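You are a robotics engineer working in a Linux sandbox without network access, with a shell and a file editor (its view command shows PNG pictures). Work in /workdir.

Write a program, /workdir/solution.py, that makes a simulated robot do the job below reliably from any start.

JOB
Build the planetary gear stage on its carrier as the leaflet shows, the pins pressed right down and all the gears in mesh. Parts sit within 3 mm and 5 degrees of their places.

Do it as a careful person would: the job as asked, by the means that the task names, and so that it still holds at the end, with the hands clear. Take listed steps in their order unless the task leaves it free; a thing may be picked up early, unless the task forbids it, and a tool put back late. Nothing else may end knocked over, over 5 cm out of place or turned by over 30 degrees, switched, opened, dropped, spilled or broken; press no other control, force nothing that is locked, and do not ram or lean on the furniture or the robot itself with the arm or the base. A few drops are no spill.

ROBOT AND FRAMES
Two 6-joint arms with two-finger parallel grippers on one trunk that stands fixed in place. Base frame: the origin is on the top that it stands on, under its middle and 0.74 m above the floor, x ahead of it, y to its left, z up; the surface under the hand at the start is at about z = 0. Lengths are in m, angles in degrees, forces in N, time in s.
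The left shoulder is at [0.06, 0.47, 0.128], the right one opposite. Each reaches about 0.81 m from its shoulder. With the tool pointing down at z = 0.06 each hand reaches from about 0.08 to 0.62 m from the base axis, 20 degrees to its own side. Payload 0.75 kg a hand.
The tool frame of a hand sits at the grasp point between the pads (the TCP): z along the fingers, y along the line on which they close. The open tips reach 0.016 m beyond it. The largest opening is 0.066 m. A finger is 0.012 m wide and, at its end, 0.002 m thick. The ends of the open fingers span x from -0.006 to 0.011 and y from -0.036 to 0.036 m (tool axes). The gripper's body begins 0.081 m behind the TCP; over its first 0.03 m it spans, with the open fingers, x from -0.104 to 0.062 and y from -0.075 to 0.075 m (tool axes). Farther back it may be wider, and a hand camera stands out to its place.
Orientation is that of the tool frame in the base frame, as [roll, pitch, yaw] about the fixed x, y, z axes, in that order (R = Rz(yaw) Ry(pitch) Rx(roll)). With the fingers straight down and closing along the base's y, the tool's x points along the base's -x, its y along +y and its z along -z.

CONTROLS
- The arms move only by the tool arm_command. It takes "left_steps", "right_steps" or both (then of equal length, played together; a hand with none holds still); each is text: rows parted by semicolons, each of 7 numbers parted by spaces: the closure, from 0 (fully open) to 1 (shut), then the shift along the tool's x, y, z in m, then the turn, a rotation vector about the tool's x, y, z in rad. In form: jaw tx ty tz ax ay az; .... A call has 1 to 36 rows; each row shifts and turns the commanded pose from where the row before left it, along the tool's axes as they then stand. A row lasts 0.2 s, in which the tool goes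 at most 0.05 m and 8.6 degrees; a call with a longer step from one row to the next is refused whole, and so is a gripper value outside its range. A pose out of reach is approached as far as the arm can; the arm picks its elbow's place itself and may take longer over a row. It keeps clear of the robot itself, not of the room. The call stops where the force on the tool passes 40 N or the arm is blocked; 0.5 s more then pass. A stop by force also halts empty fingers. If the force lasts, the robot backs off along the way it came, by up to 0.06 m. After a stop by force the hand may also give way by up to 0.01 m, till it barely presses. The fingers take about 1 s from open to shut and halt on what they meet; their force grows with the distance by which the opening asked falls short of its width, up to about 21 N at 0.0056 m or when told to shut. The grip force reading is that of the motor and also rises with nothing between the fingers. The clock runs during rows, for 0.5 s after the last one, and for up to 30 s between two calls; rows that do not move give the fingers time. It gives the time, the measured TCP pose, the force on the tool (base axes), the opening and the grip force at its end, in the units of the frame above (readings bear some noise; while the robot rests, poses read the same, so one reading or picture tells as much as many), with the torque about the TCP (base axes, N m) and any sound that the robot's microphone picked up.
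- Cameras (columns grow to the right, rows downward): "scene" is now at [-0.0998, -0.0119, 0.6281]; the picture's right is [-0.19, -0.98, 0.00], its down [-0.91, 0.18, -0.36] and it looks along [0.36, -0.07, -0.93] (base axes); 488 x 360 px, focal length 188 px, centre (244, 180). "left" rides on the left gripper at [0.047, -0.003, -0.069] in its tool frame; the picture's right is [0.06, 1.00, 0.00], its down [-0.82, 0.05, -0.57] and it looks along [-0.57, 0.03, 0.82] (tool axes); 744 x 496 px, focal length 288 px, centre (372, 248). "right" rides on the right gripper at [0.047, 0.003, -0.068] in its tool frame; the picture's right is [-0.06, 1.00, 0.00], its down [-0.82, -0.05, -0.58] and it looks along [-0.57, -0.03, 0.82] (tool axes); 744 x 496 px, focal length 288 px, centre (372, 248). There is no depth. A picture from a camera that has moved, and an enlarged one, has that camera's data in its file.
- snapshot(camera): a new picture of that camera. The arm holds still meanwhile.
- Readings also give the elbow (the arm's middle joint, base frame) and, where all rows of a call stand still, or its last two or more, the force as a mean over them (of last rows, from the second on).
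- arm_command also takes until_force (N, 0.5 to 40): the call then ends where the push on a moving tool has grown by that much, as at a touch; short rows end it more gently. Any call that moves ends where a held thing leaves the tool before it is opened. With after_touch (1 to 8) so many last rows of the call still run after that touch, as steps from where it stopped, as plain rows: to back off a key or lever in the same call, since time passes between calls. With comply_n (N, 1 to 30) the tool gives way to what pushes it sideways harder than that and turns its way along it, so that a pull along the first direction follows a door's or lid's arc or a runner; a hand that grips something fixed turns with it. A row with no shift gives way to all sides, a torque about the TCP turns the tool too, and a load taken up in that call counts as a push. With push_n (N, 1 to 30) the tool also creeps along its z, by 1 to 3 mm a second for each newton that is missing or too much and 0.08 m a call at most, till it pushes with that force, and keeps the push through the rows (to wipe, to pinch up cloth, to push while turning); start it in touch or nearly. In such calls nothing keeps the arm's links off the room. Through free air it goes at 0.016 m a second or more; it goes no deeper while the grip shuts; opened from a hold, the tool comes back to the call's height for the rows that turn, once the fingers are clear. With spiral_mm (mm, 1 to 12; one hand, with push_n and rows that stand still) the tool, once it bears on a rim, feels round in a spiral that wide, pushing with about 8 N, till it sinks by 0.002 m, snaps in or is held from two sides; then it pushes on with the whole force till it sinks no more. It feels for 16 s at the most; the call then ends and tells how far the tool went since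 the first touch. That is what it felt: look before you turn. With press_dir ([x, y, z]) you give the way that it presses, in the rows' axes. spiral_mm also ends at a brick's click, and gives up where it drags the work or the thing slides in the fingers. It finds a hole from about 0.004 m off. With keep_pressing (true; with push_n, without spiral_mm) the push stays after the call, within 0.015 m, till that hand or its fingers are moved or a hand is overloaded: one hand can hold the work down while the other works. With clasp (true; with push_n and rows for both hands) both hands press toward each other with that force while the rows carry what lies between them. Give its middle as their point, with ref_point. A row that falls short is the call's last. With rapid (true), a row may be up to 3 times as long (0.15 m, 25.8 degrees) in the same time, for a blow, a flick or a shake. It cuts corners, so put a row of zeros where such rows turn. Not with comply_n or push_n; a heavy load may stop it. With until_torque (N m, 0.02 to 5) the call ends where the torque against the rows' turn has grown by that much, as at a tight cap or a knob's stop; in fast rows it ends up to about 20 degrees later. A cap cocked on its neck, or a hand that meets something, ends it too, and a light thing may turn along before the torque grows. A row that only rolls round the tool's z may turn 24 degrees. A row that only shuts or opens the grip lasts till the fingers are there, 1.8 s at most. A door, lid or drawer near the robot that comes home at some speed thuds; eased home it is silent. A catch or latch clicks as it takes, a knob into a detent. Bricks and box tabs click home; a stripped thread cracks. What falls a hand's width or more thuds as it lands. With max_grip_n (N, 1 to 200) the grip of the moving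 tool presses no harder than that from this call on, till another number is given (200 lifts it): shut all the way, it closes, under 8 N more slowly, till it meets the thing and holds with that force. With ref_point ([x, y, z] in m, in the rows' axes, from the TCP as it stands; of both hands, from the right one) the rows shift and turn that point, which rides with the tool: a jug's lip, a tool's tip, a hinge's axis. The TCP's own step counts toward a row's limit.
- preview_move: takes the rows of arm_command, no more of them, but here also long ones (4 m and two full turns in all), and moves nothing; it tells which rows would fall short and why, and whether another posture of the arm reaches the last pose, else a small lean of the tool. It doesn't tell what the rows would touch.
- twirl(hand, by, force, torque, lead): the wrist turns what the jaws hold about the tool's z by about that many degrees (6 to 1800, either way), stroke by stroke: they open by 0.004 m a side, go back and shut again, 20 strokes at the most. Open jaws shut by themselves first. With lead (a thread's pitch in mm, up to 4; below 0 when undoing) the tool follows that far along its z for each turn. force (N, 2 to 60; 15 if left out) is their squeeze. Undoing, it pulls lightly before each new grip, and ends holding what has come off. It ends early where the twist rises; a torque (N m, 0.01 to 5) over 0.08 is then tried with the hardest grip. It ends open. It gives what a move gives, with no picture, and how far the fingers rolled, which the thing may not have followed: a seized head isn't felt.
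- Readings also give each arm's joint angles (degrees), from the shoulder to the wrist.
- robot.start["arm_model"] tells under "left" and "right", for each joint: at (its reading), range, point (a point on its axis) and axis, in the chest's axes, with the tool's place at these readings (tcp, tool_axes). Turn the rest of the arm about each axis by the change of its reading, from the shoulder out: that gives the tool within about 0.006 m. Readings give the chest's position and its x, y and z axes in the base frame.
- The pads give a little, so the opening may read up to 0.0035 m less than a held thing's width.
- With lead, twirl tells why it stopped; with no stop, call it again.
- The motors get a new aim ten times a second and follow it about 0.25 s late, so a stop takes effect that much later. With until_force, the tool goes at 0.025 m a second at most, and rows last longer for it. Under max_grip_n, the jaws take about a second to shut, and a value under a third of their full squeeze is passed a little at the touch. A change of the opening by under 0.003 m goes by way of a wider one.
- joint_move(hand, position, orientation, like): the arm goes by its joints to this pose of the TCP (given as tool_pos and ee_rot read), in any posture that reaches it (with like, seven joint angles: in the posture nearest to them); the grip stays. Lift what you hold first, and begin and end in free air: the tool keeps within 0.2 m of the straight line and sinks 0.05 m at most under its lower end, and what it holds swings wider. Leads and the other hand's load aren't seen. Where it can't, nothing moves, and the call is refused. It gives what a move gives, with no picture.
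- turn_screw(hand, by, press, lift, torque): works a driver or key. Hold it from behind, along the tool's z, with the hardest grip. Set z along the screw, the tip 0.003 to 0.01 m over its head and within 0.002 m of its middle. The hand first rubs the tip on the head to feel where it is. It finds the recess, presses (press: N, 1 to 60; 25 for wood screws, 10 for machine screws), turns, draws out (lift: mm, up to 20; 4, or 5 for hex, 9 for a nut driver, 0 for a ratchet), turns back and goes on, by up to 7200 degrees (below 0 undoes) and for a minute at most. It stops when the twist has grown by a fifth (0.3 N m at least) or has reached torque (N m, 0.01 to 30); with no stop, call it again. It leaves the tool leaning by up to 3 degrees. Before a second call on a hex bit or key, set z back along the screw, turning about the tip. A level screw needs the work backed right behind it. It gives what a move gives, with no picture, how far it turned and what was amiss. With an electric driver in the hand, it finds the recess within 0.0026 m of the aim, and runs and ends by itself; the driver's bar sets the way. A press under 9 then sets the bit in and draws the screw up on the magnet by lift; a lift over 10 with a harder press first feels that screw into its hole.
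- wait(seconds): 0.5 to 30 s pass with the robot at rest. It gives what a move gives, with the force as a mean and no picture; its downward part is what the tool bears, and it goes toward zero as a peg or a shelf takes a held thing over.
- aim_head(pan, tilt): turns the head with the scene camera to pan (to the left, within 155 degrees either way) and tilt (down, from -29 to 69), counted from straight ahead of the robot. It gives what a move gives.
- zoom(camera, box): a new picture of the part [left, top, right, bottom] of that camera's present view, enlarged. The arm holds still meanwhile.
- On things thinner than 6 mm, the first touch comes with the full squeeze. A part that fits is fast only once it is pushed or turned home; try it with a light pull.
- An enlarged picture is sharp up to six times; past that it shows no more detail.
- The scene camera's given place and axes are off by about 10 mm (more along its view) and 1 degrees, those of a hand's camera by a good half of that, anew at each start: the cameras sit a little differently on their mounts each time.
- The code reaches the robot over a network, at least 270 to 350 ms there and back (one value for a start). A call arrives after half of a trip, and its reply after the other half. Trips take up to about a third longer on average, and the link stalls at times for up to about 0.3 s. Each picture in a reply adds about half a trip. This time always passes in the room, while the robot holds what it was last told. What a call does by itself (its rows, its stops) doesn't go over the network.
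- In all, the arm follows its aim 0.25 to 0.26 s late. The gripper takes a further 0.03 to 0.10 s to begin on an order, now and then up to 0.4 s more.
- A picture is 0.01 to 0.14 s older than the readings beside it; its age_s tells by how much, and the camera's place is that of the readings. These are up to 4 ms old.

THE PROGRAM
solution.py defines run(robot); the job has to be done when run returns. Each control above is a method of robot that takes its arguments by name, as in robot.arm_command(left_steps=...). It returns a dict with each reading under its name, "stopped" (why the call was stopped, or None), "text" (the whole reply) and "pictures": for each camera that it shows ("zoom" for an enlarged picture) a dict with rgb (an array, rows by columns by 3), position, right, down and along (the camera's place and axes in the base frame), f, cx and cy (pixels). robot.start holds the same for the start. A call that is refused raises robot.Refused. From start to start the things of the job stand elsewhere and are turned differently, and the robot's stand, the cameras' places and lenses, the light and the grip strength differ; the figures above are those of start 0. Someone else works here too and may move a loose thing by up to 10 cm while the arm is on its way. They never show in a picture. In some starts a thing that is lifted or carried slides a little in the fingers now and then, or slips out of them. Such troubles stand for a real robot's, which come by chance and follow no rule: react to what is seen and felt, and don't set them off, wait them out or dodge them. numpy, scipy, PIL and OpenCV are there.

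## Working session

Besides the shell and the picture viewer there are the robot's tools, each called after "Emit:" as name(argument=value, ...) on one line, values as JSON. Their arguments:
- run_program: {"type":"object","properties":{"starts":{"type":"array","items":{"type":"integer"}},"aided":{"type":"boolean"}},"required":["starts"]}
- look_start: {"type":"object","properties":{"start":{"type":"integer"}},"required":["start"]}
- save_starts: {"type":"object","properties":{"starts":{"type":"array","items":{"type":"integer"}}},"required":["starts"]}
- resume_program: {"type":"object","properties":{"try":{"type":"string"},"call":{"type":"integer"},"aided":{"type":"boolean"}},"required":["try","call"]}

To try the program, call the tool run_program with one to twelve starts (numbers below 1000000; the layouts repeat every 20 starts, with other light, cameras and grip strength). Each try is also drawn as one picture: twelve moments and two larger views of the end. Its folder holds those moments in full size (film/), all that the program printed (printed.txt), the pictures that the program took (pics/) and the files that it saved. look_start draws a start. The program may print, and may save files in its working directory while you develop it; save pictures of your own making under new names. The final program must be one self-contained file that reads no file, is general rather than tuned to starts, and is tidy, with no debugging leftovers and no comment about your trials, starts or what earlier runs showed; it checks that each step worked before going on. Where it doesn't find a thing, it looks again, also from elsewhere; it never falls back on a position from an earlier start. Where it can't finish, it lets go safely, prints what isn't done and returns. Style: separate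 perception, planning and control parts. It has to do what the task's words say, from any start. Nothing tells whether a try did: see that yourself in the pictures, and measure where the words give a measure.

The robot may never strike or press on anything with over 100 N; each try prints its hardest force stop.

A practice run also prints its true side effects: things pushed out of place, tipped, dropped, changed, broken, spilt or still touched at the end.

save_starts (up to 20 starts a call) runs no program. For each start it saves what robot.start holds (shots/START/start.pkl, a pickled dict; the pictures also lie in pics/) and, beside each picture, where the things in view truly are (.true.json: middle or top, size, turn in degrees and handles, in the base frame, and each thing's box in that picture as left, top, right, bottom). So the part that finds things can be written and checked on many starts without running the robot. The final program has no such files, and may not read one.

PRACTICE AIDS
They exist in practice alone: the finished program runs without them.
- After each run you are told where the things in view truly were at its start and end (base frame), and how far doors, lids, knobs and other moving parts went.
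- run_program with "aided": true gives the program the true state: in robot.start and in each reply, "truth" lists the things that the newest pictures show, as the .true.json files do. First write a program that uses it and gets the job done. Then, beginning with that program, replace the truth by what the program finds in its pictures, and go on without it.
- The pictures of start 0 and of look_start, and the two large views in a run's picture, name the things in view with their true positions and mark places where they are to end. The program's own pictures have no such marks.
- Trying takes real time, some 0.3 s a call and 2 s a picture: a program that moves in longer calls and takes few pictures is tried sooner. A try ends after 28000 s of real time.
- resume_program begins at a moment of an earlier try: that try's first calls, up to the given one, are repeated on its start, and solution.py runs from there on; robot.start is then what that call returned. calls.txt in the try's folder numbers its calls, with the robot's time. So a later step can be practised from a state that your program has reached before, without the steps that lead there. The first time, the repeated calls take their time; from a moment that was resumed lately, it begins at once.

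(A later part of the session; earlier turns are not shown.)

```bash
cd /workdir; cat src/a_geom.py src/b_edges.py
```

```text
import itertools
import math

import cv2
import numpy as np
from scipy.ndimage import median_filter
from scipy.spatial import ConvexHull
from scipy.spatial.transform import Rotation

MM = 1e-3
DEG = math.pi / 180
UP = np.array([0.0, 0.0, 1.0])


# ======================================================================================
# Geometry: poses are 4 x 4 matrices, lengths are in metres, angles in radians
# ======================================================================================

def rot(vector):
    return cv2.Rodrigues(np.array(vector, float).reshape(3, 1))[0]


def about_y(a):
    c, s = math.cos(a), math.sin(a)
    return np.array([[c, 0, s], [0, 1, 0], [-s, 0, c]])


def about_z(a):
    c, s = math.cos(a), math.sin(a)
    return np.array([[c, -s, 0], [s, c, 0], [0, 0, 1]])


def rotvec(matrix):
    return Rotation.from_matrix(matrix[:3, :3]).as_rotvec()


def pose(position=(0, 0, 0), rotation=None):
    T = np.eye(4)
    T[:3, 3] = position
    if rotation is not None:
        T[:3, :3] = rotation
    return T


def upright(x, y, z=0.0, yaw=0.0):
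    return pose((x, y, z), about_z(yaw))


def inverse(T):
    return pose(-T[:3, :3].T @ T[:3, 3], T[:3, :3].T)


def carry(T, points):
    return np.asarray(points, float) @ T[:3, :3].T + T[:3, 3]


def nudged(T, step):
    """T shifted by step[:3] and turned about its own origin by step[3:], both in the outer frame."""
    return pose(T[:3, 3] + step[:3], rot(step[3:]) @ T[:3, :3])


def difference(A, B):
    """The step that nudges B to A."""
    return np.r_[A[:3, 3] - B[:3, 3], rotvec(A[:3, :3] @ B[:3, :3].T)]


def raised(T, height):
    return nudged(T, np.r_[UP * height, 0, 0, 0])


def unit(v):
    return v / np.maximum(np.linalg.norm(v, axis=-1, keepdims=True), 1e-12)


def heading(angle):
    return np.array([math.cos(angle), math.sin(angle), 0.0])


def bearing(v):
    return math.atan2(v[1], v[0])


def wrap(angle, period=2 * math.pi):
    return (angle + period / 2) % period - period / 2


def lean(T):
    """Angle between the z axis of a pose and the vertical."""
    return math.acos(np.clip(T[2, 2], -1, 1))


def turn_between(a, b):
    axis = np.cross(a, b)
    return rot(unit(axis) * math.atan2(np.linalg.norm(axis), a @ b))


def levelled(T, height=0.0):
    """The upright pose that shares with T the point at this height on its axis."""
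    R = turn_between(T[:3, 2], UP) @ T[:3, :3]
    return pose(carry(T, UP * height) - UP * height, R)


def ease(share):
    return 0.5 - 0.5 * math.cos(math.pi * share)


# ======================================================================================
# Perception: edge models and their fit to pictures
# ======================================================================================

# What an edge looks like when crossed outward: the change of (brightness, warmth).
ANY, DARKER, LIGHTER, BLUER = (0, 0), (-1, 0), (1, 0), (0, -1)


class Shape:
    """Sample points on the edges of a thing, with the solids that can hide them."""

    def __init__(self, enough=0.42):
        self.enough = enough                # the score from which a fit counts
        self.samples = np.zeros((0, 12))    # point, tangent, outward direction, look, weight
        self.barrels = []                   # round walls, whose outline depends on the view
        self.tubes, self.holes = [], []
        self.blocks = []                    # convex solids, as the planes that bound them

    def add(self, points, tangents, outward, look, weight):
        n = len(points)
        block = np.c_[points, np.broadcast_to(tangents, (n, 3)), np.broadcast_to(outward, (n, 3)),
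                      np.tile([*look, weight], (n, 1))]
        self.samples = np.r_[self.samples, block]

    def circle(self, radius, z, look=ANY, at=(0, 0), count=36, weight=1.0, arc=(0, 2 * math.pi), facing=0.0):
        a = arc[0] + (np.arange(count) + 0.5) / count * (arc[1] - arc[0])
        out = np.c_[np.cos(a), np.sin(a), 0 * a]
        self.add(radius * out + [at[0], at[1], z], np.cross(UP, out), out + facing * UP, look, weight)

    def line(self, a, b, outward, look=ANY, count=10, weight=1.0):
        a, b = np.array(a, float), np.array(b, float)
        s = (np.arange(count)[:, None] + 0.5) / count
        self.add(a + s * (b - a), unit(b - a), outward, look, weight)

    def barrel(self, radius, z0, z1, look=ANY, at=(0, 0), count=8, weight=1.0):
        self.barrels.append((np.array(at[:2], float), radius, z0, z1, look, count, weight))

    def tube(self, inner, outer, z0, z1, at=(0, 0)):
        self.tubes.append((np.array(at[:2], float), inner, outer, z0, z1))

    def hole(self, radius, at=(0, 0)):
        self.holes.append((np.array(at[:2], float), radius))

    def block(self, corners):
        self.blocks.append(np.unique(ConvexHull(corners).equations.round(6), axis=0))

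    def prism(self, outline, z0, z1):
        self.block([(c[0], c[1], z) for c in outline for z in (z0, z1)])

    def distance(self, points):
        """A lower bound of each point's distance from the solids; negative inside them."""
        nearest = np.full(len(points), np.inf)
        for at, inner, outer, z0, z1 in self.tubes:
            r = np.linalg.norm(points[:, :2] - at, axis=1)
            beside = np.maximum(r - outer, inner - r) if inner else r - outer
            over = np.maximum(points[:, 2] - z1, z0 - points[:, 2])
            nearest = np.minimum(nearest, np.where(np.minimum(beside, over) > 0, np.hypot(beside, over),
                                                   np.maximum(beside, over)))
        for planes in self.blocks:
            nearest = np.minimum(nearest, (points @ planes[:, :3].T + planes[:, 3]).max(1))
        for at, radius in self.holes:
            nearest = np.maximum(nearest, radius - np.linalg.norm(points[:, :2] - at, axis=1))
        return nearest

    def in_metres(self):
        """Scales a shape that was drawn in millimetres."""
        self.samples[:, :3] *= MM
        self.barrels = [(at * MM, r * MM, z0 * MM, z1 * MM, *rest) for at, r, z0, z1, *rest in self.barrels]
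        self.tubes = [tuple(value * MM for value in tube) for tube in self.tubes]
        self.holes = [(at * MM, radius * MM) for at, radius in self.holes]
        self.blocks = [planes * [1, 1, 1, MM] for planes in self.blocks]
        return self

    def seen_from(self, eye):
        """All edge samples for a camera at eye (in the shape's frame)."""
        outline = Shape()
        for at, radius, z0, z1, look, count, weight in self.barrels:
            to_eye = eye[:2] - at
            distance = np.linalg.norm(to_eye)
            if distance > 1.3 * radius:
                for side in (-1, 1):
                    out = heading(bearing(to_eye) + side * math.acos(radius / distance))
                    foot = np.r_[at, 0] + radius * out
                    outline.line(foot + UP * z0, foot + UP * z1, out, look, count, weight)
        return np.r_[self.samples, outline.samples]

    def hides(self, points, eye, grow):
        """Which points the solids, grown by a margin, hide from eye (all in the shape's frame)."""
        ray = eye - points
        hidden = np.zeros(len(points), bool)
        rise = np.where(np.abs(ray[:, 2]) < 1e-9, 1e-9, ray[:, 2])
        run = np.maximum((ray[:, :2] ** 2).sum(1), 1e-12)
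        for at, inner, outer, z0, z1 in self.tubes:
            a, b = (z0 - grow - points[:, 2]) / rise, (z1 + grow - points[:, 2]) / rise
            near, far = np.maximum(np.minimum(a, b), 0), np.minimum(np.maximum(a, b), 1)
            offset = points[:, :2] - at
            closest = np.clip(-(offset * ray[:, :2]).sum(1) / run, near, far)
            radii = [np.linalg.norm(offset + t[:, None] * ray[:, :2], axis=1) for t in (closest, near, far)]
            hidden |= (far > near) & (radii[0] < outer + grow) & (np.maximum(radii[1], radii[2]) > inner - grow)
        for planes in self.blocks:
            height = points @ planes[:, :3].T + planes[:, 3] - grow
            slope = ray @ planes[:, :3].T
            slope[np.abs(slope) < 1e-12] = 1e-12
            t = -height / slope
            near = np.maximum(np.where(slope < 0, t, -np.inf).max(1), 0)
            far = np.minimum(np.where(slope > 0, t, np.inf).min(1), 1)
            hidden |= far > near
        return hidden


class View:
    """A picture, with its brightness and warmth gradients."""

    def __init__(self, picture):
        self.picture, self.rgb = picture, np.ascontiguousarray(picture["rgb"][:, :, :3])
        self.f = float(picture["f"])
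        self.centre = np.array([picture["cx"], picture["cy"]], float) - 0.5
        self.size = np.array(self.rgb.shape[1::-1])
        axes = np.array([picture["right"], picture["down"], picture["along"]], float).T
        self.reported = pose(picture["position"], Rotation.from_matrix(axes).as_matrix())
        level = self.rgb.astype(np.float32) + 20
        self.channels = np.dstack([level.mean(2), 0.7 * np.log(level[..., 0] / level[..., 2])])
        self._gradients = {}

    def reduced(self, f):
        """The same view at a focal length of no more than f."""
        s = min(f / self.f, 1)
        return View(dict(self.picture, rgb=cv2.resize(self.rgb, None, fx=s, fy=s, interpolation=cv2.INTER_AREA),
                         **{key: self.picture[key] * s for key in ("f", "cx", "cy")}))

    def gradients(self, blur):
        """Gradients scaled to the size of a step; that of brightness is relative to its surroundings."""
        if blur not in self._gradients:
            smooth = cv2.GaussianBlur(self.channels, (0, 0), blur)
            g = np.dstack([cv2.Sobel(smooth, -1, 1, 0), cv2.Sobel(smooth, -1, 0, 1)])
            g[..., ::2] /= cv2.GaussianBlur(self.channels[..., 0], (0, 0), 3 + 2 * blur)[..., None]
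            self._gradients[blur] = g * (2.5 * math.hypot(blur, 0.9) / 8)
        return self._gradients[blur]

    def pixels(self, points):
        """Pixels of points given in the camera's frame."""
        return points[..., :2] / np.maximum(points[..., 2:], 1e-3) * self.f + self.centre

    def rays(self, pixels):
        flat = (np.atleast_2d(pixels) - self.centre) / self.f
        return np.c_[flat, np.ones(len(flat))]

    def contains(self, pixels, margin=3):
        return ((pixels > margin) & (pixels < self.size - 1 - margin)).all(-1)

    def sample(self, image, pixels):
        return cv2.remap(image, pixels.astype(np.float32), None, cv2.INTER_LINEAR)

    def edge_strength(self, pixels, normals, looks, blur):
        """How much the picture at pixels (n x m x 2) looks like the n expected edges."""
        g = self.sample(self.gradients(blur), pixels)
        nx, ny = normals[:, 0, None, None], normals[:, 1, None, None]
        across, along = g[..., :2] * nx + g[..., 2:] * ny, g[..., :2] * ny - g[..., 2:] * nx
        signed = (across * looks[:, None, :]).sum(2)
        strength = np.where(looks.any(1)[:, None], signed, np.linalg.norm(across, axis=2))
        return strength - 0.5 * np.linalg.norm(along, axis=2)


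def saturate(strength):
    strength = np.maximum(strength - 0.02, 0)
    return strength / (strength + 0.06)


class Outline:
    """The edges of placed shapes that a view shows. Poses here are in the camera's frame."""

    def __init__(self, view, placed, blockers=()):
        blocks = []
        for shape, T in placed:
            s = shape.seen_from(inverse(T)[:3, 3])
            R = T[:3, :3]
            blocks.append(np.c_[carry(T, s[:, :3]), s[:, 3:6] @ R.T, s[:, 6:9] @ R.T, s[:, 9:]])
        s = np.vstack(blocks)
        s = s[(s[:, 2] > 0.01) & view.contains(view.pixels(s[:, :3]))]
        for shape, T, grow in [(shape, T, -0.3 * MM) for shape, T in placed] + list(blockers):
            back = inverse(T)
            s = s[~shape.hides(carry(back, s[:, :3]), back[:3, 3], grow)]
        self.view, self.points, self.looks, self.weights = view, s[:, :3], s[:, 9:11], s[:, 11]
        self.pixels = view.pixels(self.points)
        tangents = unit(view.pixels(self.points + 1e-5 * s[:, 3:6]) - self.pixels)
        normals = tangents[:, ::-1] * [1, -1]
        outward = ((view.pixels(self.points + 1e-5 * s[:, 6:9]) - self.pixels) * normals).sum(1)
        self.normals = normals * np.where(outward < 0, -1, 1)[:, None]

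    def __len__(self):
        return len(self.points)

    def find_edges(self, reach):
        """Looks across every sample for edges within reach (pixels); keeps the best few."""
        step = max(0.5, reach / 14)
        blur = 0.8 if step < 0.9 else 1.5 if step < 1.8 else 3.0
        s = np.arange(-reach - step, reach + 1.5 * step, step)
        spots = self.pixels[:, None] + s[None, :, None] * self.normals[:, None]
        g = self.view.edge_strength(spots, self.normals, self.looks, blur)
        left, mid, right = g[:, :-2], g[:, 1:-1], g[:, 2:]
        peak = (mid > left) & (mid >= right) & self.view.contains(spots[:, 1:-1], 1)
        offset = s[1:-1] + step * 0.5 * (left - right) / np.minimum(left - 2 * mid + right, -1e-9)
        quality = np.where(peak, saturate(mid), 0)
        best = np.argsort(-quality, axis=1)[:, :4]
        self.offsets, self.quality = np.take_along_axis(offset, best, 1), np.take_along_axis(quality, best, 1)

    def misfit(self, moved, spread):
        """Distance from each moved sample to its likeliest edge, and how much to trust that edge."""
        gap = self.offsets - ((self.view.pixels(moved) - self.pixels) * self.normals).sum(1)[:, None]
        trust = self.quality / (1 + (gap / spread) ** 2) ** 2
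        best = trust.argmax(1)[:, None]
        return np.take_along_axis(gap, best, 1)[:, 0], np.take_along_axis(trust, best, 1)[:, 0]

    def slopes(self, moved):
        """Change of each sample's pixel across its edge with its position."""
        flat = moved[:, :2] / moved[:, 2:]
        return np.c_[self.normals, -(self.normals * flat).sum(1)] * self.view.f / moved[:, 2:]

    def best_shifts(self, reach, keep, steps=22):
        """The shifts of the whole outline, in pixels, that lay it best on the picture's edges, and how well."""
        step = max(1.0, reach / steps)
        blur = 0.8 if step < 1.2 else 1.5 if step < 2.6 else 3.0
        s = np.arange(-reach, reach + step / 2, step)
        shifts = np.stack(np.meshgrid(s, s), -1).reshape(-1, 2)
        use = slice(None, None, 1 + len(self) // (9 * steps))
        g = self.view.edge_strength(self.pixels[use, None] + shifts, self.normals[use], self.looks[use], blur)
        score = (self.weights[use] @ saturate(g)).reshape(len(s), -1).astype(np.float32)
        peaks = np.flatnonzero(score >= cv2.dilate(score, np.ones((5, 5))))
        peaks = peaks[np.argsort(-score.ravel()[peaks])[:keep]]
        return shifts[peaks], score.ravel()[peaks] / self.weights[use].sum()


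class Fit:
    """A fitted pose with its covariance, the share of its edges that were found, and their count."""

    def __init__(self, T, covariance=None, score=0.0, count=0):
        self.T, self.covariance, self.score, self.count = T, covariance, score, count


def outline_in(view, camera, members, T, blockers):
    back = inverse(camera)
    return Outline(view, [(shape, back @ T @ P) for shape, P in members],
                   [(shape, back @ P, grow) for shape, P, grow in blockers])


def refine(sights, members, start, guess, covariance, blockers, reaches):
    """Moves a rigid group of shapes from start onto the edges in sights, which are (view, camera pose).

    members are (shape, pose in the group); guess and covariance are the prior on the group's pose;
    blockers are (shape, pose, margin) of things that only hide; reaches are angles at the camera.
    """
    prior = np.linalg.inv(covariance)
    T = start
    for reach in reaches:
        outlines = [(outline_in(view, camera, members, T, blockers), camera) for view, camera in sights]
        if min(len(o) for o, _ in outlines) < 10:
            return Fit(guess, covariance)
        for o, _ in outlines:
            o.find_edges(max(reach * o.view.f, 2.5))
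        undo = inverse(T)
        for share in (0.7, 0.5, 0.35, 0.25, 0.25):
            information, pull = prior.copy(), prior @ difference(guess, T)
            for o, camera in outlines:
                width = max(share * reach * o.view.f, 0.8)
                moved = carry(inverse(camera) @ T @ undo @ camera, o.points)
                gap, trust = o.misfit(moved, width)
                slope = o.slopes(moved) @ camera[:3, :3].T
                rows = np.c_[slope, np.cross(carry(camera, moved) - T[:3, 3], slope)]
                weighted = rows.T * (trust * o.weights / width ** 2)
                information += weighted @ rows
                pull += weighted @ gap
            T = nudged(T, np.linalg.solve(information, pull))
    scores = []
    for o, camera in outlines:
        trust = o.misfit(carry(inverse(camera) @ T @ undo @ camera, o.points), max(2.0, o.view.f / 300))[1]
        scores.append(np.average(trust, weights=o.weights))
    return Fit(T, np.linalg.inv(information), min(scores), min(o.weights.sum() for o, _ in outlines))


def shifted_starts(view, camera, members, start, covariance, blockers, search, keep):
    """Poses near start whose outlines, shifted across the view by up to search, match it best."""
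    outline = outline_in(view, camera, members, start, blockers)
    if len(outline) < 10:
        return []
    slope = outline.slopes(outline.points) @ camera[:3, :3].T
    rows = np.c_[slope, np.cross(carry(camera, outline.points) - start[:3, 3], slope)]
    gain = np.linalg.solve(np.linalg.inv(covariance) + rows.T @ rows / 100, rows.T / 100)
    return [nudged(start, gain @ (outline.normals @ shift)) for shift in outline.best_shifts(search * view.f, keep)[0]]


def fit_shapes(sights, members, guess, covariance, blockers=(), search=0.0, reach=0.02, draws=0):
    """The best refinement from the guess, from so many draws of the prior, and from shifts of these."""
    reaches = [r for r in (reach, reach / 2, reach / 4) if r > 0.006] + [0.005, 0.004]
    steps = np.random.default_rng(0).standard_normal((draws // 2, 6)) @ np.linalg.cholesky(covariance).T
    starts = [guess] + [nudged(guess, sign * step) for step in steps for sign in (1, -1)]
    if search:
        starts = [guess] + [T for start in starts for T in shifted_starts(
            *sights[0], members, start, covariance, blockers, search, 2 if draws else 4)]
    fits = [refine(sights, members, start, guess, covariance, blockers, reaches) for start in starts]
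    most = max(max(fit.count for fit in fits), 1)
    return max(fits, key=lambda fit: fit.score * math.sqrt(fit.count / most))


def spread(shift, turn, rise=None, spin=None):
    """Covariance of a pose from the deviations of its level shift, tilt, rise and spin."""
    rise, spin = shift if rise is None else rise, turn if spin is None else spin
    return np.diag(np.array([shift, shift, rise, turn, turn, spin]) ** 2 + 1e-14)
```

```bash
cd /workdir; cat src/c_parts.py src/d_scene.py
```

```text
# ======================================================================================
# Perception: the things of the job, drawn in millimetres, standing on their origins
# ======================================================================================

STATIONS = [33 * MM * heading(k * 120 * DEG) for k in range(3)]     # the carrier's outer holes
RACK_SLOTS = np.array([(-69, 0, 4), (-27, 0, 4), (15, 0, 4), (69, 0, 6)]) * MM      # three pins, then the sun
FINGERTIP = np.array([3.0, 0.0, 18.0]) * MM                         # between the tips, in the hand's frame
PAD = FINGERTIP - 4 * MM * UP                                       # where the fingers hold things
WIDEST = 66 * MM


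def pin_shape():
    s = Shape()
    s.circle(4.9, 40, count=20)
    s.circle(6, 38.6, count=20)
    s.circle(6, 0.7, count=32)
    s.barrel(6, 2, 38, count=14)
    s.tube(0, 6, 0.5, 38.8)
    return s.in_metres()


def bush_shape():
    s = Shape()
    s.circle(12, 1.4, count=40)
    s.circle(12, 0.6, BLUER, count=40)
    s.circle(9, 15.6, count=28)
    s.circle(8.3, 16.5, count=28)
    s.circle(6.65, 16.5, LIGHTER, count=24)
    s.circle(6.2, 15.9, count=16)
    s.barrel(9, 3, 15, count=5)
    s.tube(6.1, 9, 0, 15.8)
    s.tube(6.1, 12, 0, 1.6)
    return s.in_metres()


def planet_shape():
    s = Shape()
    s.circle(15.4, 14, count=54)
    s.circle(9.95, 14)
    s.circle(9.2, 13.2, count=24)
    s.circle(9.2, 1.0, count=24)
    s.tube(9.2, 19.2, 0.5, 12)
    s.tube(9.2, 15.5, 0.5, 13.4)
    return s.in_metres()


def sun_shape():
    s = Shape()
    s.circle(4.55, 60, count=20)
    s.circle(6, 58.3, count=20)
    s.barrel(6, 27, 58, count=12)
    s.circle(12.4, 26, DARKER, count=45)
    s.tube(0, 6, 26, 58.5)
    s.tube(0, 16.2, 12, 24)
    s.tube(0, 5, 0, 12)
    return s.in_metres()


def ring_shape():
    s = Shape()
    s.circle(62, 13.4, count=90)
    s.circle(62, 1.0, LIGHTER, count=90)
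    s.circle(54.35, 14, count=90)
    s.tube(49.5, 62, 0, 13.5)
    return s.in_metres()


def plate_shape():
    s = Shape()
    rim = []
    for k in range(3):
        here, beyond, out = (heading((k * 120 + turn) * DEG) for turn in (0, 120, 60))
        for radius, z in ((12.3, 5.2), (11.4, 6.2)):
            s.circle(radius, z, at=33 * here, count=8, arc=((k * 120 - 60) * DEG, (k * 120 + 60) * DEG))
            s.line(33 * here + radius * out + z * UP, 33 * beyond + radius * out + z * UP, out, count=16)
        s.circle(6.7, 6.0, at=33 * here, count=20)
        rim += [33 * here + 12.3 * heading((k * 120 + turn) * DEG) for turn in (-60, -20, 20, 60)]
    s.circle(13.85, 19.8)
    s.circle(6.85, 20, count=24)
    s.barrel(13.9, 8, 18, count=4)
    s.prism(rim, 0, 5.2)
    s.tube(6.2, 13.9, 0, 19.3)
    return s.in_metres()


def lying_pin_shape():
    """Lying steel mirrors the bench at its sides: what shows is a warm band, narrower than the part."""
    s = Shape(enough=0.28)
    s.barrel(5, 2, 38, BLUER, count=18)
    s.circle(4.6, 39.7, BLUER, count=24, facing=3)
    s.circle(4.6, 0.3, BLUER, count=24, facing=-3)
    s.tube(0, 5, 0.3, 39.7)
    return s.in_metres()


def lying_bush_shape():
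    s = Shape()
    s.barrel(9, 3, 15.5, BLUER, count=10)
    s.circle(8.5, 16.4, BLUER, count=28, facing=3)
    s.circle(11.8, 0.1, BLUER, count=40, facing=-3)
    s.circle(12, 1.6, count=40)
    s.circle(6.2, 0, count=16)
    s.circle(6.65, 16.5, count=16)
    s.tube(6.1, 9, 0, 15.8)
    s.tube(6.1, 12, 0, 1.6)
    return s.in_metres()


def lying_sun_shape():
    s = Shape(enough=0.28)
    s.barrel(5, 28, 58, BLUER, count=16)
    s.barrel(15.9, 14, 24, BLUER, count=6)
    s.barrel(4.2, 1.5, 11, BLUER, count=5)
    s.circle(4.8, 59.2, BLUER, count=20, facing=3)
    s.circle(4.2, 0.6, BLUER, count=12, facing=-3)
    s.circle(12.4, 26, count=24)
    s.tube(0, 5, 26, 59.2)
    s.tube(0, 15.1, 13, 25)
    s.tube(0, 4.2, 0.6, 12)
    return s.in_metres()


def fixture_shape():
    """The base plate with its three posts, and the carrier; its x axis points at an outer hole."""
    s = Shape()
    s.circle(45.05, 26, count=70)
    s.circle(45.95, 24.7, DARKER, count=70)
    s.tube(0, 45.8, 10, 24.6)
    for at, bore in [((0, 0), 5.1)] + [(station / MM, 6.08) for station in STATIONS]:
        s.circle(bore, 24.7, LIGHTER, at=at, count=20)
        s.circle(bore + 0.95, 26, at=at, count=14)
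        s.hole(bore, at)
    for k in range(3):
        u = heading((k * 120 + 60) * DEG)
        v = np.cross(UP, u)
        top = [52.8 * u - 9.1 * v, 74.2 * u - 9.1 * v, 74.2 * u + 9.1 * v, 52.8 * u + 9.1 * v]
        for a, b, out in zip(top, np.roll(top, -1, 0), (-v, u, v, -u)):
            s.line(a + 0.12 * (b - a) + 26.9 * UP, b + 0.12 * (a - b) + 26.9 * UP, out, count=7)
        s.prism(top, 10, 26.9)
        s.circle(3.97, 34.05, at=66.4 * u, count=12)
        s.tube(0, 3.9, 27, 34, at=66.4 * u)
        s.tube(0, 2, 34, 38, at=66.4 * u)
    for k in range(4):
        u, v = heading(k * 90 * DEG), heading((k + 1) * 90 * DEG)
        s.line(81.45 * u - 70 * v + 9.8 * UP, 81.45 * u + 70 * v + 9.8 * UP, u, count=24)
        s.circle(4.55, 10.5, LIGHTER, at=68.1 * (u + v), count=12)
    s.prism([(x, y) for x in (-81.6, 81.6) for y in (-81.6, 81.6)], -10, 9.5)
    return s.in_metres()


def rack_shape():
    s = Shape()
    for side in (-1, 1):
        s.line((-85, 16 * side, 15.5), (85, 16 * side, 15.5), (0, side, 0), DARKER, count=40)
        s.line((89 * side, -11, 15.5), (89 * side, 11, 15.5), (side, 0, 0), DARKER, count=8)
        s.circle(4.6, 6.5, LIGHTER, at=(97 * side, 0), count=12)
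    for slot in RACK_SLOTS[:3]:
        s.circle(7.25, 15.6, LIGHTER, at=slot / MM, count=16)
    for slot in RACK_SLOTS:
        s.hole(6.2, slot / MM)
    s.prism([(x, y) for x in (-89, 89) for y in (-16, 16)], 0, 15.6)
    s.prism([(x, y) for x in (-104, 104) for y in (-17, 17)], 0, 5)
    return s.in_metres()


def finger_corners(width, z):
    """Corners of both fingers' sections at a height z along the hand, in metres."""
    back = FINGERTIP[2] - z
    return np.array([[(x, side * (width / 2 + y), z) for x in (-2 * MM - 0.363 * back, 8 * MM + 0.189 * back)
                      for y in (0.1 * back, 1.5 * MM + 0.478 * back)] for side in (-1, 1)])


def finger_shape(width):
    s = Shape()
    tips, middles, roots = (finger_corners(width, z * MM) for z in (18, -17, -60))
    for side, tip, middle, root in zip((-1, 1), tips, middles, roots):
        s.line(tip[0], tip[2], UP, LIGHTER, count=12)
        s.line(tip[2] + [0, side * 0.4 * MM, 0], tip[3] - [0, side * 0.4 * MM, 0], (1, 0, 0), LIGHTER, 3, 2)
        s.line(tip[0], middle[0], (-1, 0, 0), LIGHTER, count=24)
        s.line(tip[3], tip[3] + 0.85 * (middle[3] - tip[3]), (0.3, side, 0.5), LIGHTER, count=24)
        s.block(np.r_[tip, root])
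        s.block(np.r_[middle, root, root + [0, side * 0.06, 0]])
    return s


def stand_shape():
    """The robot's foot, the pole that leans back from it to the head, and the bases of both arms."""
    s = Shape()
    s.tube(0, 50, 0, 55)
    s.tube(0, 38, 55, 110)
    s.block([22 * heading(k * 45 * DEG) + centre for k in range(8) for centre in ((0, 0, 100), (-85, 0, 520))])
    for side in (-1, 1):
        centre = np.array([60, 470 * side, 0])
        for out in (heading(-side * 90 * DEG), heading(-side * 135 * DEG)):
            along = 36 * np.cross(UP, out)
            s.line(centre + 102 * out - along, centre + 102 * out + along, out, LIGHTER, count=30)
        s.prism([centre + 109 * heading((22.5 + 45 * k) * DEG) for k in range(8)], 0, 22)
        s.prism([centre + (x, y, 0) for x in (-200, 0) for y in (-50, 50)], 0, 70)
        s.tube(0, 70, 22, 170, at=centre)
    return s.in_metres()


class Teeth:
    """The flat ridges at the height z on a gear's tooth ends, between two radii.

    A gear's phase is count times its turn on the carrier, plus offset. Gears of like phase mesh.
    """

    def __init__(self, count, z, inner, outer, offset=0.0):
        angles = np.linspace(0, 2 * math.pi, 24 * abs(count), endpoint=False)
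        self.count = count
        self.points = np.array([r * heading(a) + z * UP for r in np.linspace(inner, outer, 4) for a in angles]) * MM
        self.phases = np.tile(count * angles + offset, 4)


class Kind:
    """A kind of part, with its measures given in millimetres.

    The fingers hold it by a wall of the given width, whose middle is wall from its axis, with their
    tips at the height grip. In the stage it stands at the height seat. It is clear of all at hover
    above that, and on its way down it has to find its guides at the heights gates, turned right
    within play. period is the turn that brings it onto itself (0 for a round part). After a fall
    it may rest at about one of its leans (in degrees), and may look like lying if it has toppled.
    """

    def __init__(self, name, shape, radius, height, width, grip, seat, hover, gates, play, leans, lying=None,
                 wall=0.0, period=0.0, teeth=None):
        self.name, self.shape, self.lying = name, shape, lying
        self.period, self.play, self.teeth = period, play, teeth
        self.radius, self.height, self.width = radius * MM, height * MM, width * MM
        self.grip, self.seat, self.hover, self.wall = grip * MM, seat * MM, hover * MM, wall * MM
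        self.gates, self.leans = np.array(gates) * MM, np.array(leans) * DEG
        self.opening = self.width + 20 * MM
        self.middle = pose(UP * self.height / 2)
        self.surface = np.array([r * heading(a) + UP * z for _, inner, outer, *ends in shape.tubes for r in (inner, outer)
                                 for a in np.arange(0, 360, 30) * DEG for z in np.linspace(*ends, 4)])

    def shapes_at(self, T):
        return [self.shape] + [self.lying] * (self.lying is not None and lean(T) > 35 * DEG)

    def resting(self, angle, way, spin=0.0):
        """The pose of its middle when it rests over the origin, leaning by an angle toward way."""
        R = about_z(way) @ about_y(angle) @ about_z(spin - way)
        return pose(-UP * ((self.surface - self.middle[:3, 3]) @ R[2]).min(), R)

    def resting_poses(self):
        spins = np.arange(0, self.period, 12 * DEG) if self.period else [0]
        return [self.resting(angle, way, spin) for angle in self.leans for spin in spins
                for way in np.linspace(0, 2 * math.pi, max(round(32 * math.sin(angle)), 1), endpoint=False)]


PIN = Kind("pin", pin_shape(), 6, 40, width=12, grip=21, seat=14, hover=30, gates=[12], play=4 * DEG,
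           leans=[0, 90], lying=lying_pin_shape())
BUSH = Kind("bush", bush_shape(), 12, 16.5, width=18, grip=6, seat=26, hover=40, gates=[28], play=4 * DEG,
            leans=[0, 25, 60, 180, 102], lying=lying_bush_shape())
PLANET = Kind("planet", planet_shape(), 19.5, 14, width=38.5, grip=4, seat=28, hover=37, gates=[14.5], play=3 * DEG,
              leans=[0, 18, 36], teeth=Teeth(18, 14, 16.1, 18.6, math.pi))
RING = Kind("ring", ring_shape(), 62, 14, width=12.5, grip=3, seat=28, hover=26, gates=[14], play=1.2 * DEG,
            leans=[0, 10, 20], wall=55.7, teeth=Teeth(51, 14, 51, 53.8))
SUN = Kind("sun", sun_shape(), 16.5, 60, width=12, grip=42, seat=16, hover=32, gates=[14, 10], play=3 * DEG,
           leans=[0, 45, 80, 107], lying=lying_sun_shape(), teeth=Teeth(-15, 26, 13.1, 15.4))
PLATE = Kind("plate", plate_shape(), 45.3, 20, width=27.8, grip=9, seat=42.5, hover=45, gates=[33.5, 11.5],
             play=1.2 * DEG, leans=[0, 13], period=120 * DEG)
FIXTURE, RACK, STAND = fixture_shape(), rack_shape(), stand_shape()

# The parts in the leaflet's order, each with its place on the carrier.
LEAFLET = ([(kind, station) for kind in (PIN, BUSH, PLANET) for station in STATIONS]
           + [(kind, np.zeros(3)) for kind in (RING, SUN, PLATE)])


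# ======================================================================================
# Perception: finding things in the head camera's view of the bench
# ======================================================================================

BENCH_AREA = np.array([[-0.18, -0.54], [0.43, 0.54]])
ARMS_BACK = -0.07           # behind this x lie the arms' clamps and leads


def stitch(pictures):
    """One picture from enlarged parts of the same view."""
    f = min(p["f"] for p in pictures)
    low = np.min([np.array([-p["cx"], -p["cy"]]) / p["f"] for p in pictures], 0)
    high = np.max([(np.array(p["rgb"].shape[1::-1]) - [p["cx"], p["cy"]]) / p["f"] for p in pictures], 0)
    (width, height), (cx, cy) = ((high - low) * f).astype(int), -low * f
    rgb = np.empty((height, width, 3), np.uint8)
    rgb[:] = np.median(np.vstack([p["rgb"][::8, ::8, :3].reshape(-1, 3) for p in pictures]), 0)
    for p in pictures:
        s = f / p["f"]
        placing = np.array([[s, 0, cx - 0.5 - s * (p["cx"] - 0.5)], [0, s, cy - 0.5 - s * (p["cy"] - 0.5)]])
        cv2.warpAffine(np.ascontiguousarray(p["rgb"][:, :, :3]), placing, (width, height), rgb,
                       cv2.INTER_LINEAR, cv2.BORDER_TRANSPARENT)
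    return dict(pictures[0], rgb=rgb, f=f, cx=cx, cy=cy)


class Overview:
    """A view of the whole bench. Things are sought by their plan and confirmed by their edges."""

    CELL = 2 * MM

    def __init__(self, view):
        eye = pose(view.reported[:3, 3])
        stand = fit_shapes([(view, view.reported)], [(STAND, inverse(eye))], eye, spread(12 * MM, 1.2 * DEG, 16 * MM),
                           search=0.09, reach=0.03, draws=8)
        self.view, self.camera, self.score = view, eye @ inverse(stand.T) @ view.reported, stand.score
        self.grid = np.stack(np.meshgrid(*[np.arange(a, b, self.CELL) for a, b in BENCH_AREA.T], indexing="ij"), -1)
        smooth = cv2.GaussianBlur(view.channels, (0, 0), 1.0)
        smooth[..., 0] = np.log(smooth[..., 0])
        self.lighter, self.warmer = np.moveaxis(smooth - self.bare_bench(smooth), 2, 0)
        self.foreign = np.clip(np.maximum((self.warmer - 0.02) / 0.06, (-0.3 - self.lighter) / 0.3), 0, 1)

    def bare_bench(self, image):
        """What the image would be with nothing on the bench."""
        middle = self.plan(image, 0)[50:-50, 90:-90]
        coarse = cv2.resize(image, None, fx=0.1, fy=0.1, interpolation=cv2.INTER_AREA)
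        usual = np.median(middle, (0, 1))
        coarse[(np.abs(coarse - usual) > [0.4, 0.13]).any(2)] = usual
        return cv2.resize(median_filter(coarse, (15, 15, 1)), image.shape[1::-1])

    def plan(self, image, z):
        """The image as seen from above, for things at the height z."""
        points = np.dstack([self.grid, np.full(self.grid.shape[:2], z)])
        return self.view.sample(image.astype(np.float32), self.view.pixels(carry(inverse(self.camera), points)))

    def likely_places(self, shape, z, yaws, count):
        """Poses at which the shape's section at z lies on something foreign, with bare bench around it."""
        plan = self.plan(self.foreign, z)
        s = np.arange(-50, 51) * self.CELL
        cells = np.stack(np.meshgrid(s, s, [z], indexing="ij"), -1).reshape(-1, 3)
        scores = []
        for yaw in yaws:
            gap = shape.distance(cells @ about_z(yaw)).reshape(len(s), -1)
            inside, around = gap < 0, (gap > 2 * MM) & (gap < 8 * MM)
            scores.append(cv2.filter2D(plan, -1, (inside / inside.sum() - 0.7 * around / around.sum()).astype(np.float32)))
        best = np.max(scores, 0)
        peaks = np.argwhere((best >= cv2.dilate(best, np.ones((11, 11)))) & (best > 0.3))
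        peaks = sorted(map(tuple, peaks), key=lambda cell: -best[cell])[:count]
        return [upright(*self.grid[cell], 0, yaws[np.argmax([score[cell] for score in scores])]) for cell in peaks]

    def find(self, members, z, period=0.0, count=4, blockers=()):
        """Fits of a group whose first shape's section at z repeats after the turn period; the best first."""
        yaws = np.arange(0, period, 4 * DEG) if period else [0.0]
        turns = np.arange(0, 6.28, period) if period else [0.0]
        fits = []
        for T in self.likely_places(members[0][0], z, yaws, count):
            guesses = [T @ upright(0, 0, 0, turn) for turn in turns]
            prior = spread(4 * MM, 0.5 * DEG, 2 * MM, 4 * DEG if period else 0)
            fit = max((fit_shapes([(self.view, self.camera)], members, guess, prior, blockers, search=0.015, reach=0.008)
                       for guess in guesses), key=lambda fit: fit.score)
            fits.append(Fit(self.on_bench(fit.T, z), fit.covariance, fit.score, fit.count))
        return sorted(fits, key=lambda fit: -fit.score)

    def on_bench(self, T, z):
        """The upright pose on the bench that looks like T."""
        eye, seen = self.camera[:3, 3], carry(T, UP * z)
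        x, y, _ = eye + (seen - eye) * (eye[2] - z) / (eye[2] - seen[2])
        return upright(x, y, 0, bearing(T[:3, 0]))

    def strange_spots(self, things):
        """The middles of the warm patches that the placed things don't account for; the largest first."""
        z, eye = 14 * MM, self.camera[:3, 3]
        strange = (self.plan(self.warmer, z) > 0.05) & (self.grid[..., 0] > ARMS_BACK)
        for shape, T in things + [(STAND, pose())]:
            back, cells = inverse(T), np.c_[self.grid[strange], np.full(strange.sum(), z)]
            ends = cells if shape is FIXTURE else eye + (cells - eye) * eye[2] / (eye[2] - z)
            strange[strange] = ~shape.hides(carry(back, ends), carry(back, eye), 4 * MM)
        strange = cv2.morphologyEx(strange.astype(np.uint8), cv2.MORPH_OPEN, np.ones((3, 3)))
        count, labels = cv2.connectedComponents(strange)
        patches = sorted((self.grid[labels == k] for k in range(1, count)), key=len, reverse=True)
        return [np.r_[patch.mean(0), 0] for patch in patches if np.ptp(patch, axis=0).max() < 0.15]

    def leaflet(self):
        """A solid around the printed tent card: the large, light patches with much detail on them."""
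        light = self.plan((self.warmer > 0.06) & (self.lighter > -0.16), 0) > 0.5
        detail = self.plan(np.linalg.norm(self.view.gradients(0.8)[..., ::2], axis=2) > 0.15, 0)
        card = Shape()
        for contour in cv2.findContours(light.astype(np.uint8), cv2.RETR_EXTERNAL, cv2.CHAIN_APPROX_SIMPLE)[0]:
            hull = cv2.convexHull(contour)[:, 0]
            inside = cv2.erode(cv2.fillConvexPoly(np.zeros(light.shape, np.uint8), hull, 1), np.ones((5, 5))) > 0
            foot = self.grid[hull[:, 1], hull[:, 0]]
            at_border = (np.abs(foot[:, 0, None] - BENCH_AREA[:, 0]) < 0.02).any()
            if at_border and np.ptp(foot[:, 1]) > 0.1 and inside.any() and detail[inside].mean() > 0.06:
                away = np.array([np.sign(foot[:, 0].mean()), 0])
                card.block([(*(corner + back * away), z) for corner in foot for back, z in ((0, 0), (0.09, 0.27), (0.2, 0))])
        return card
```

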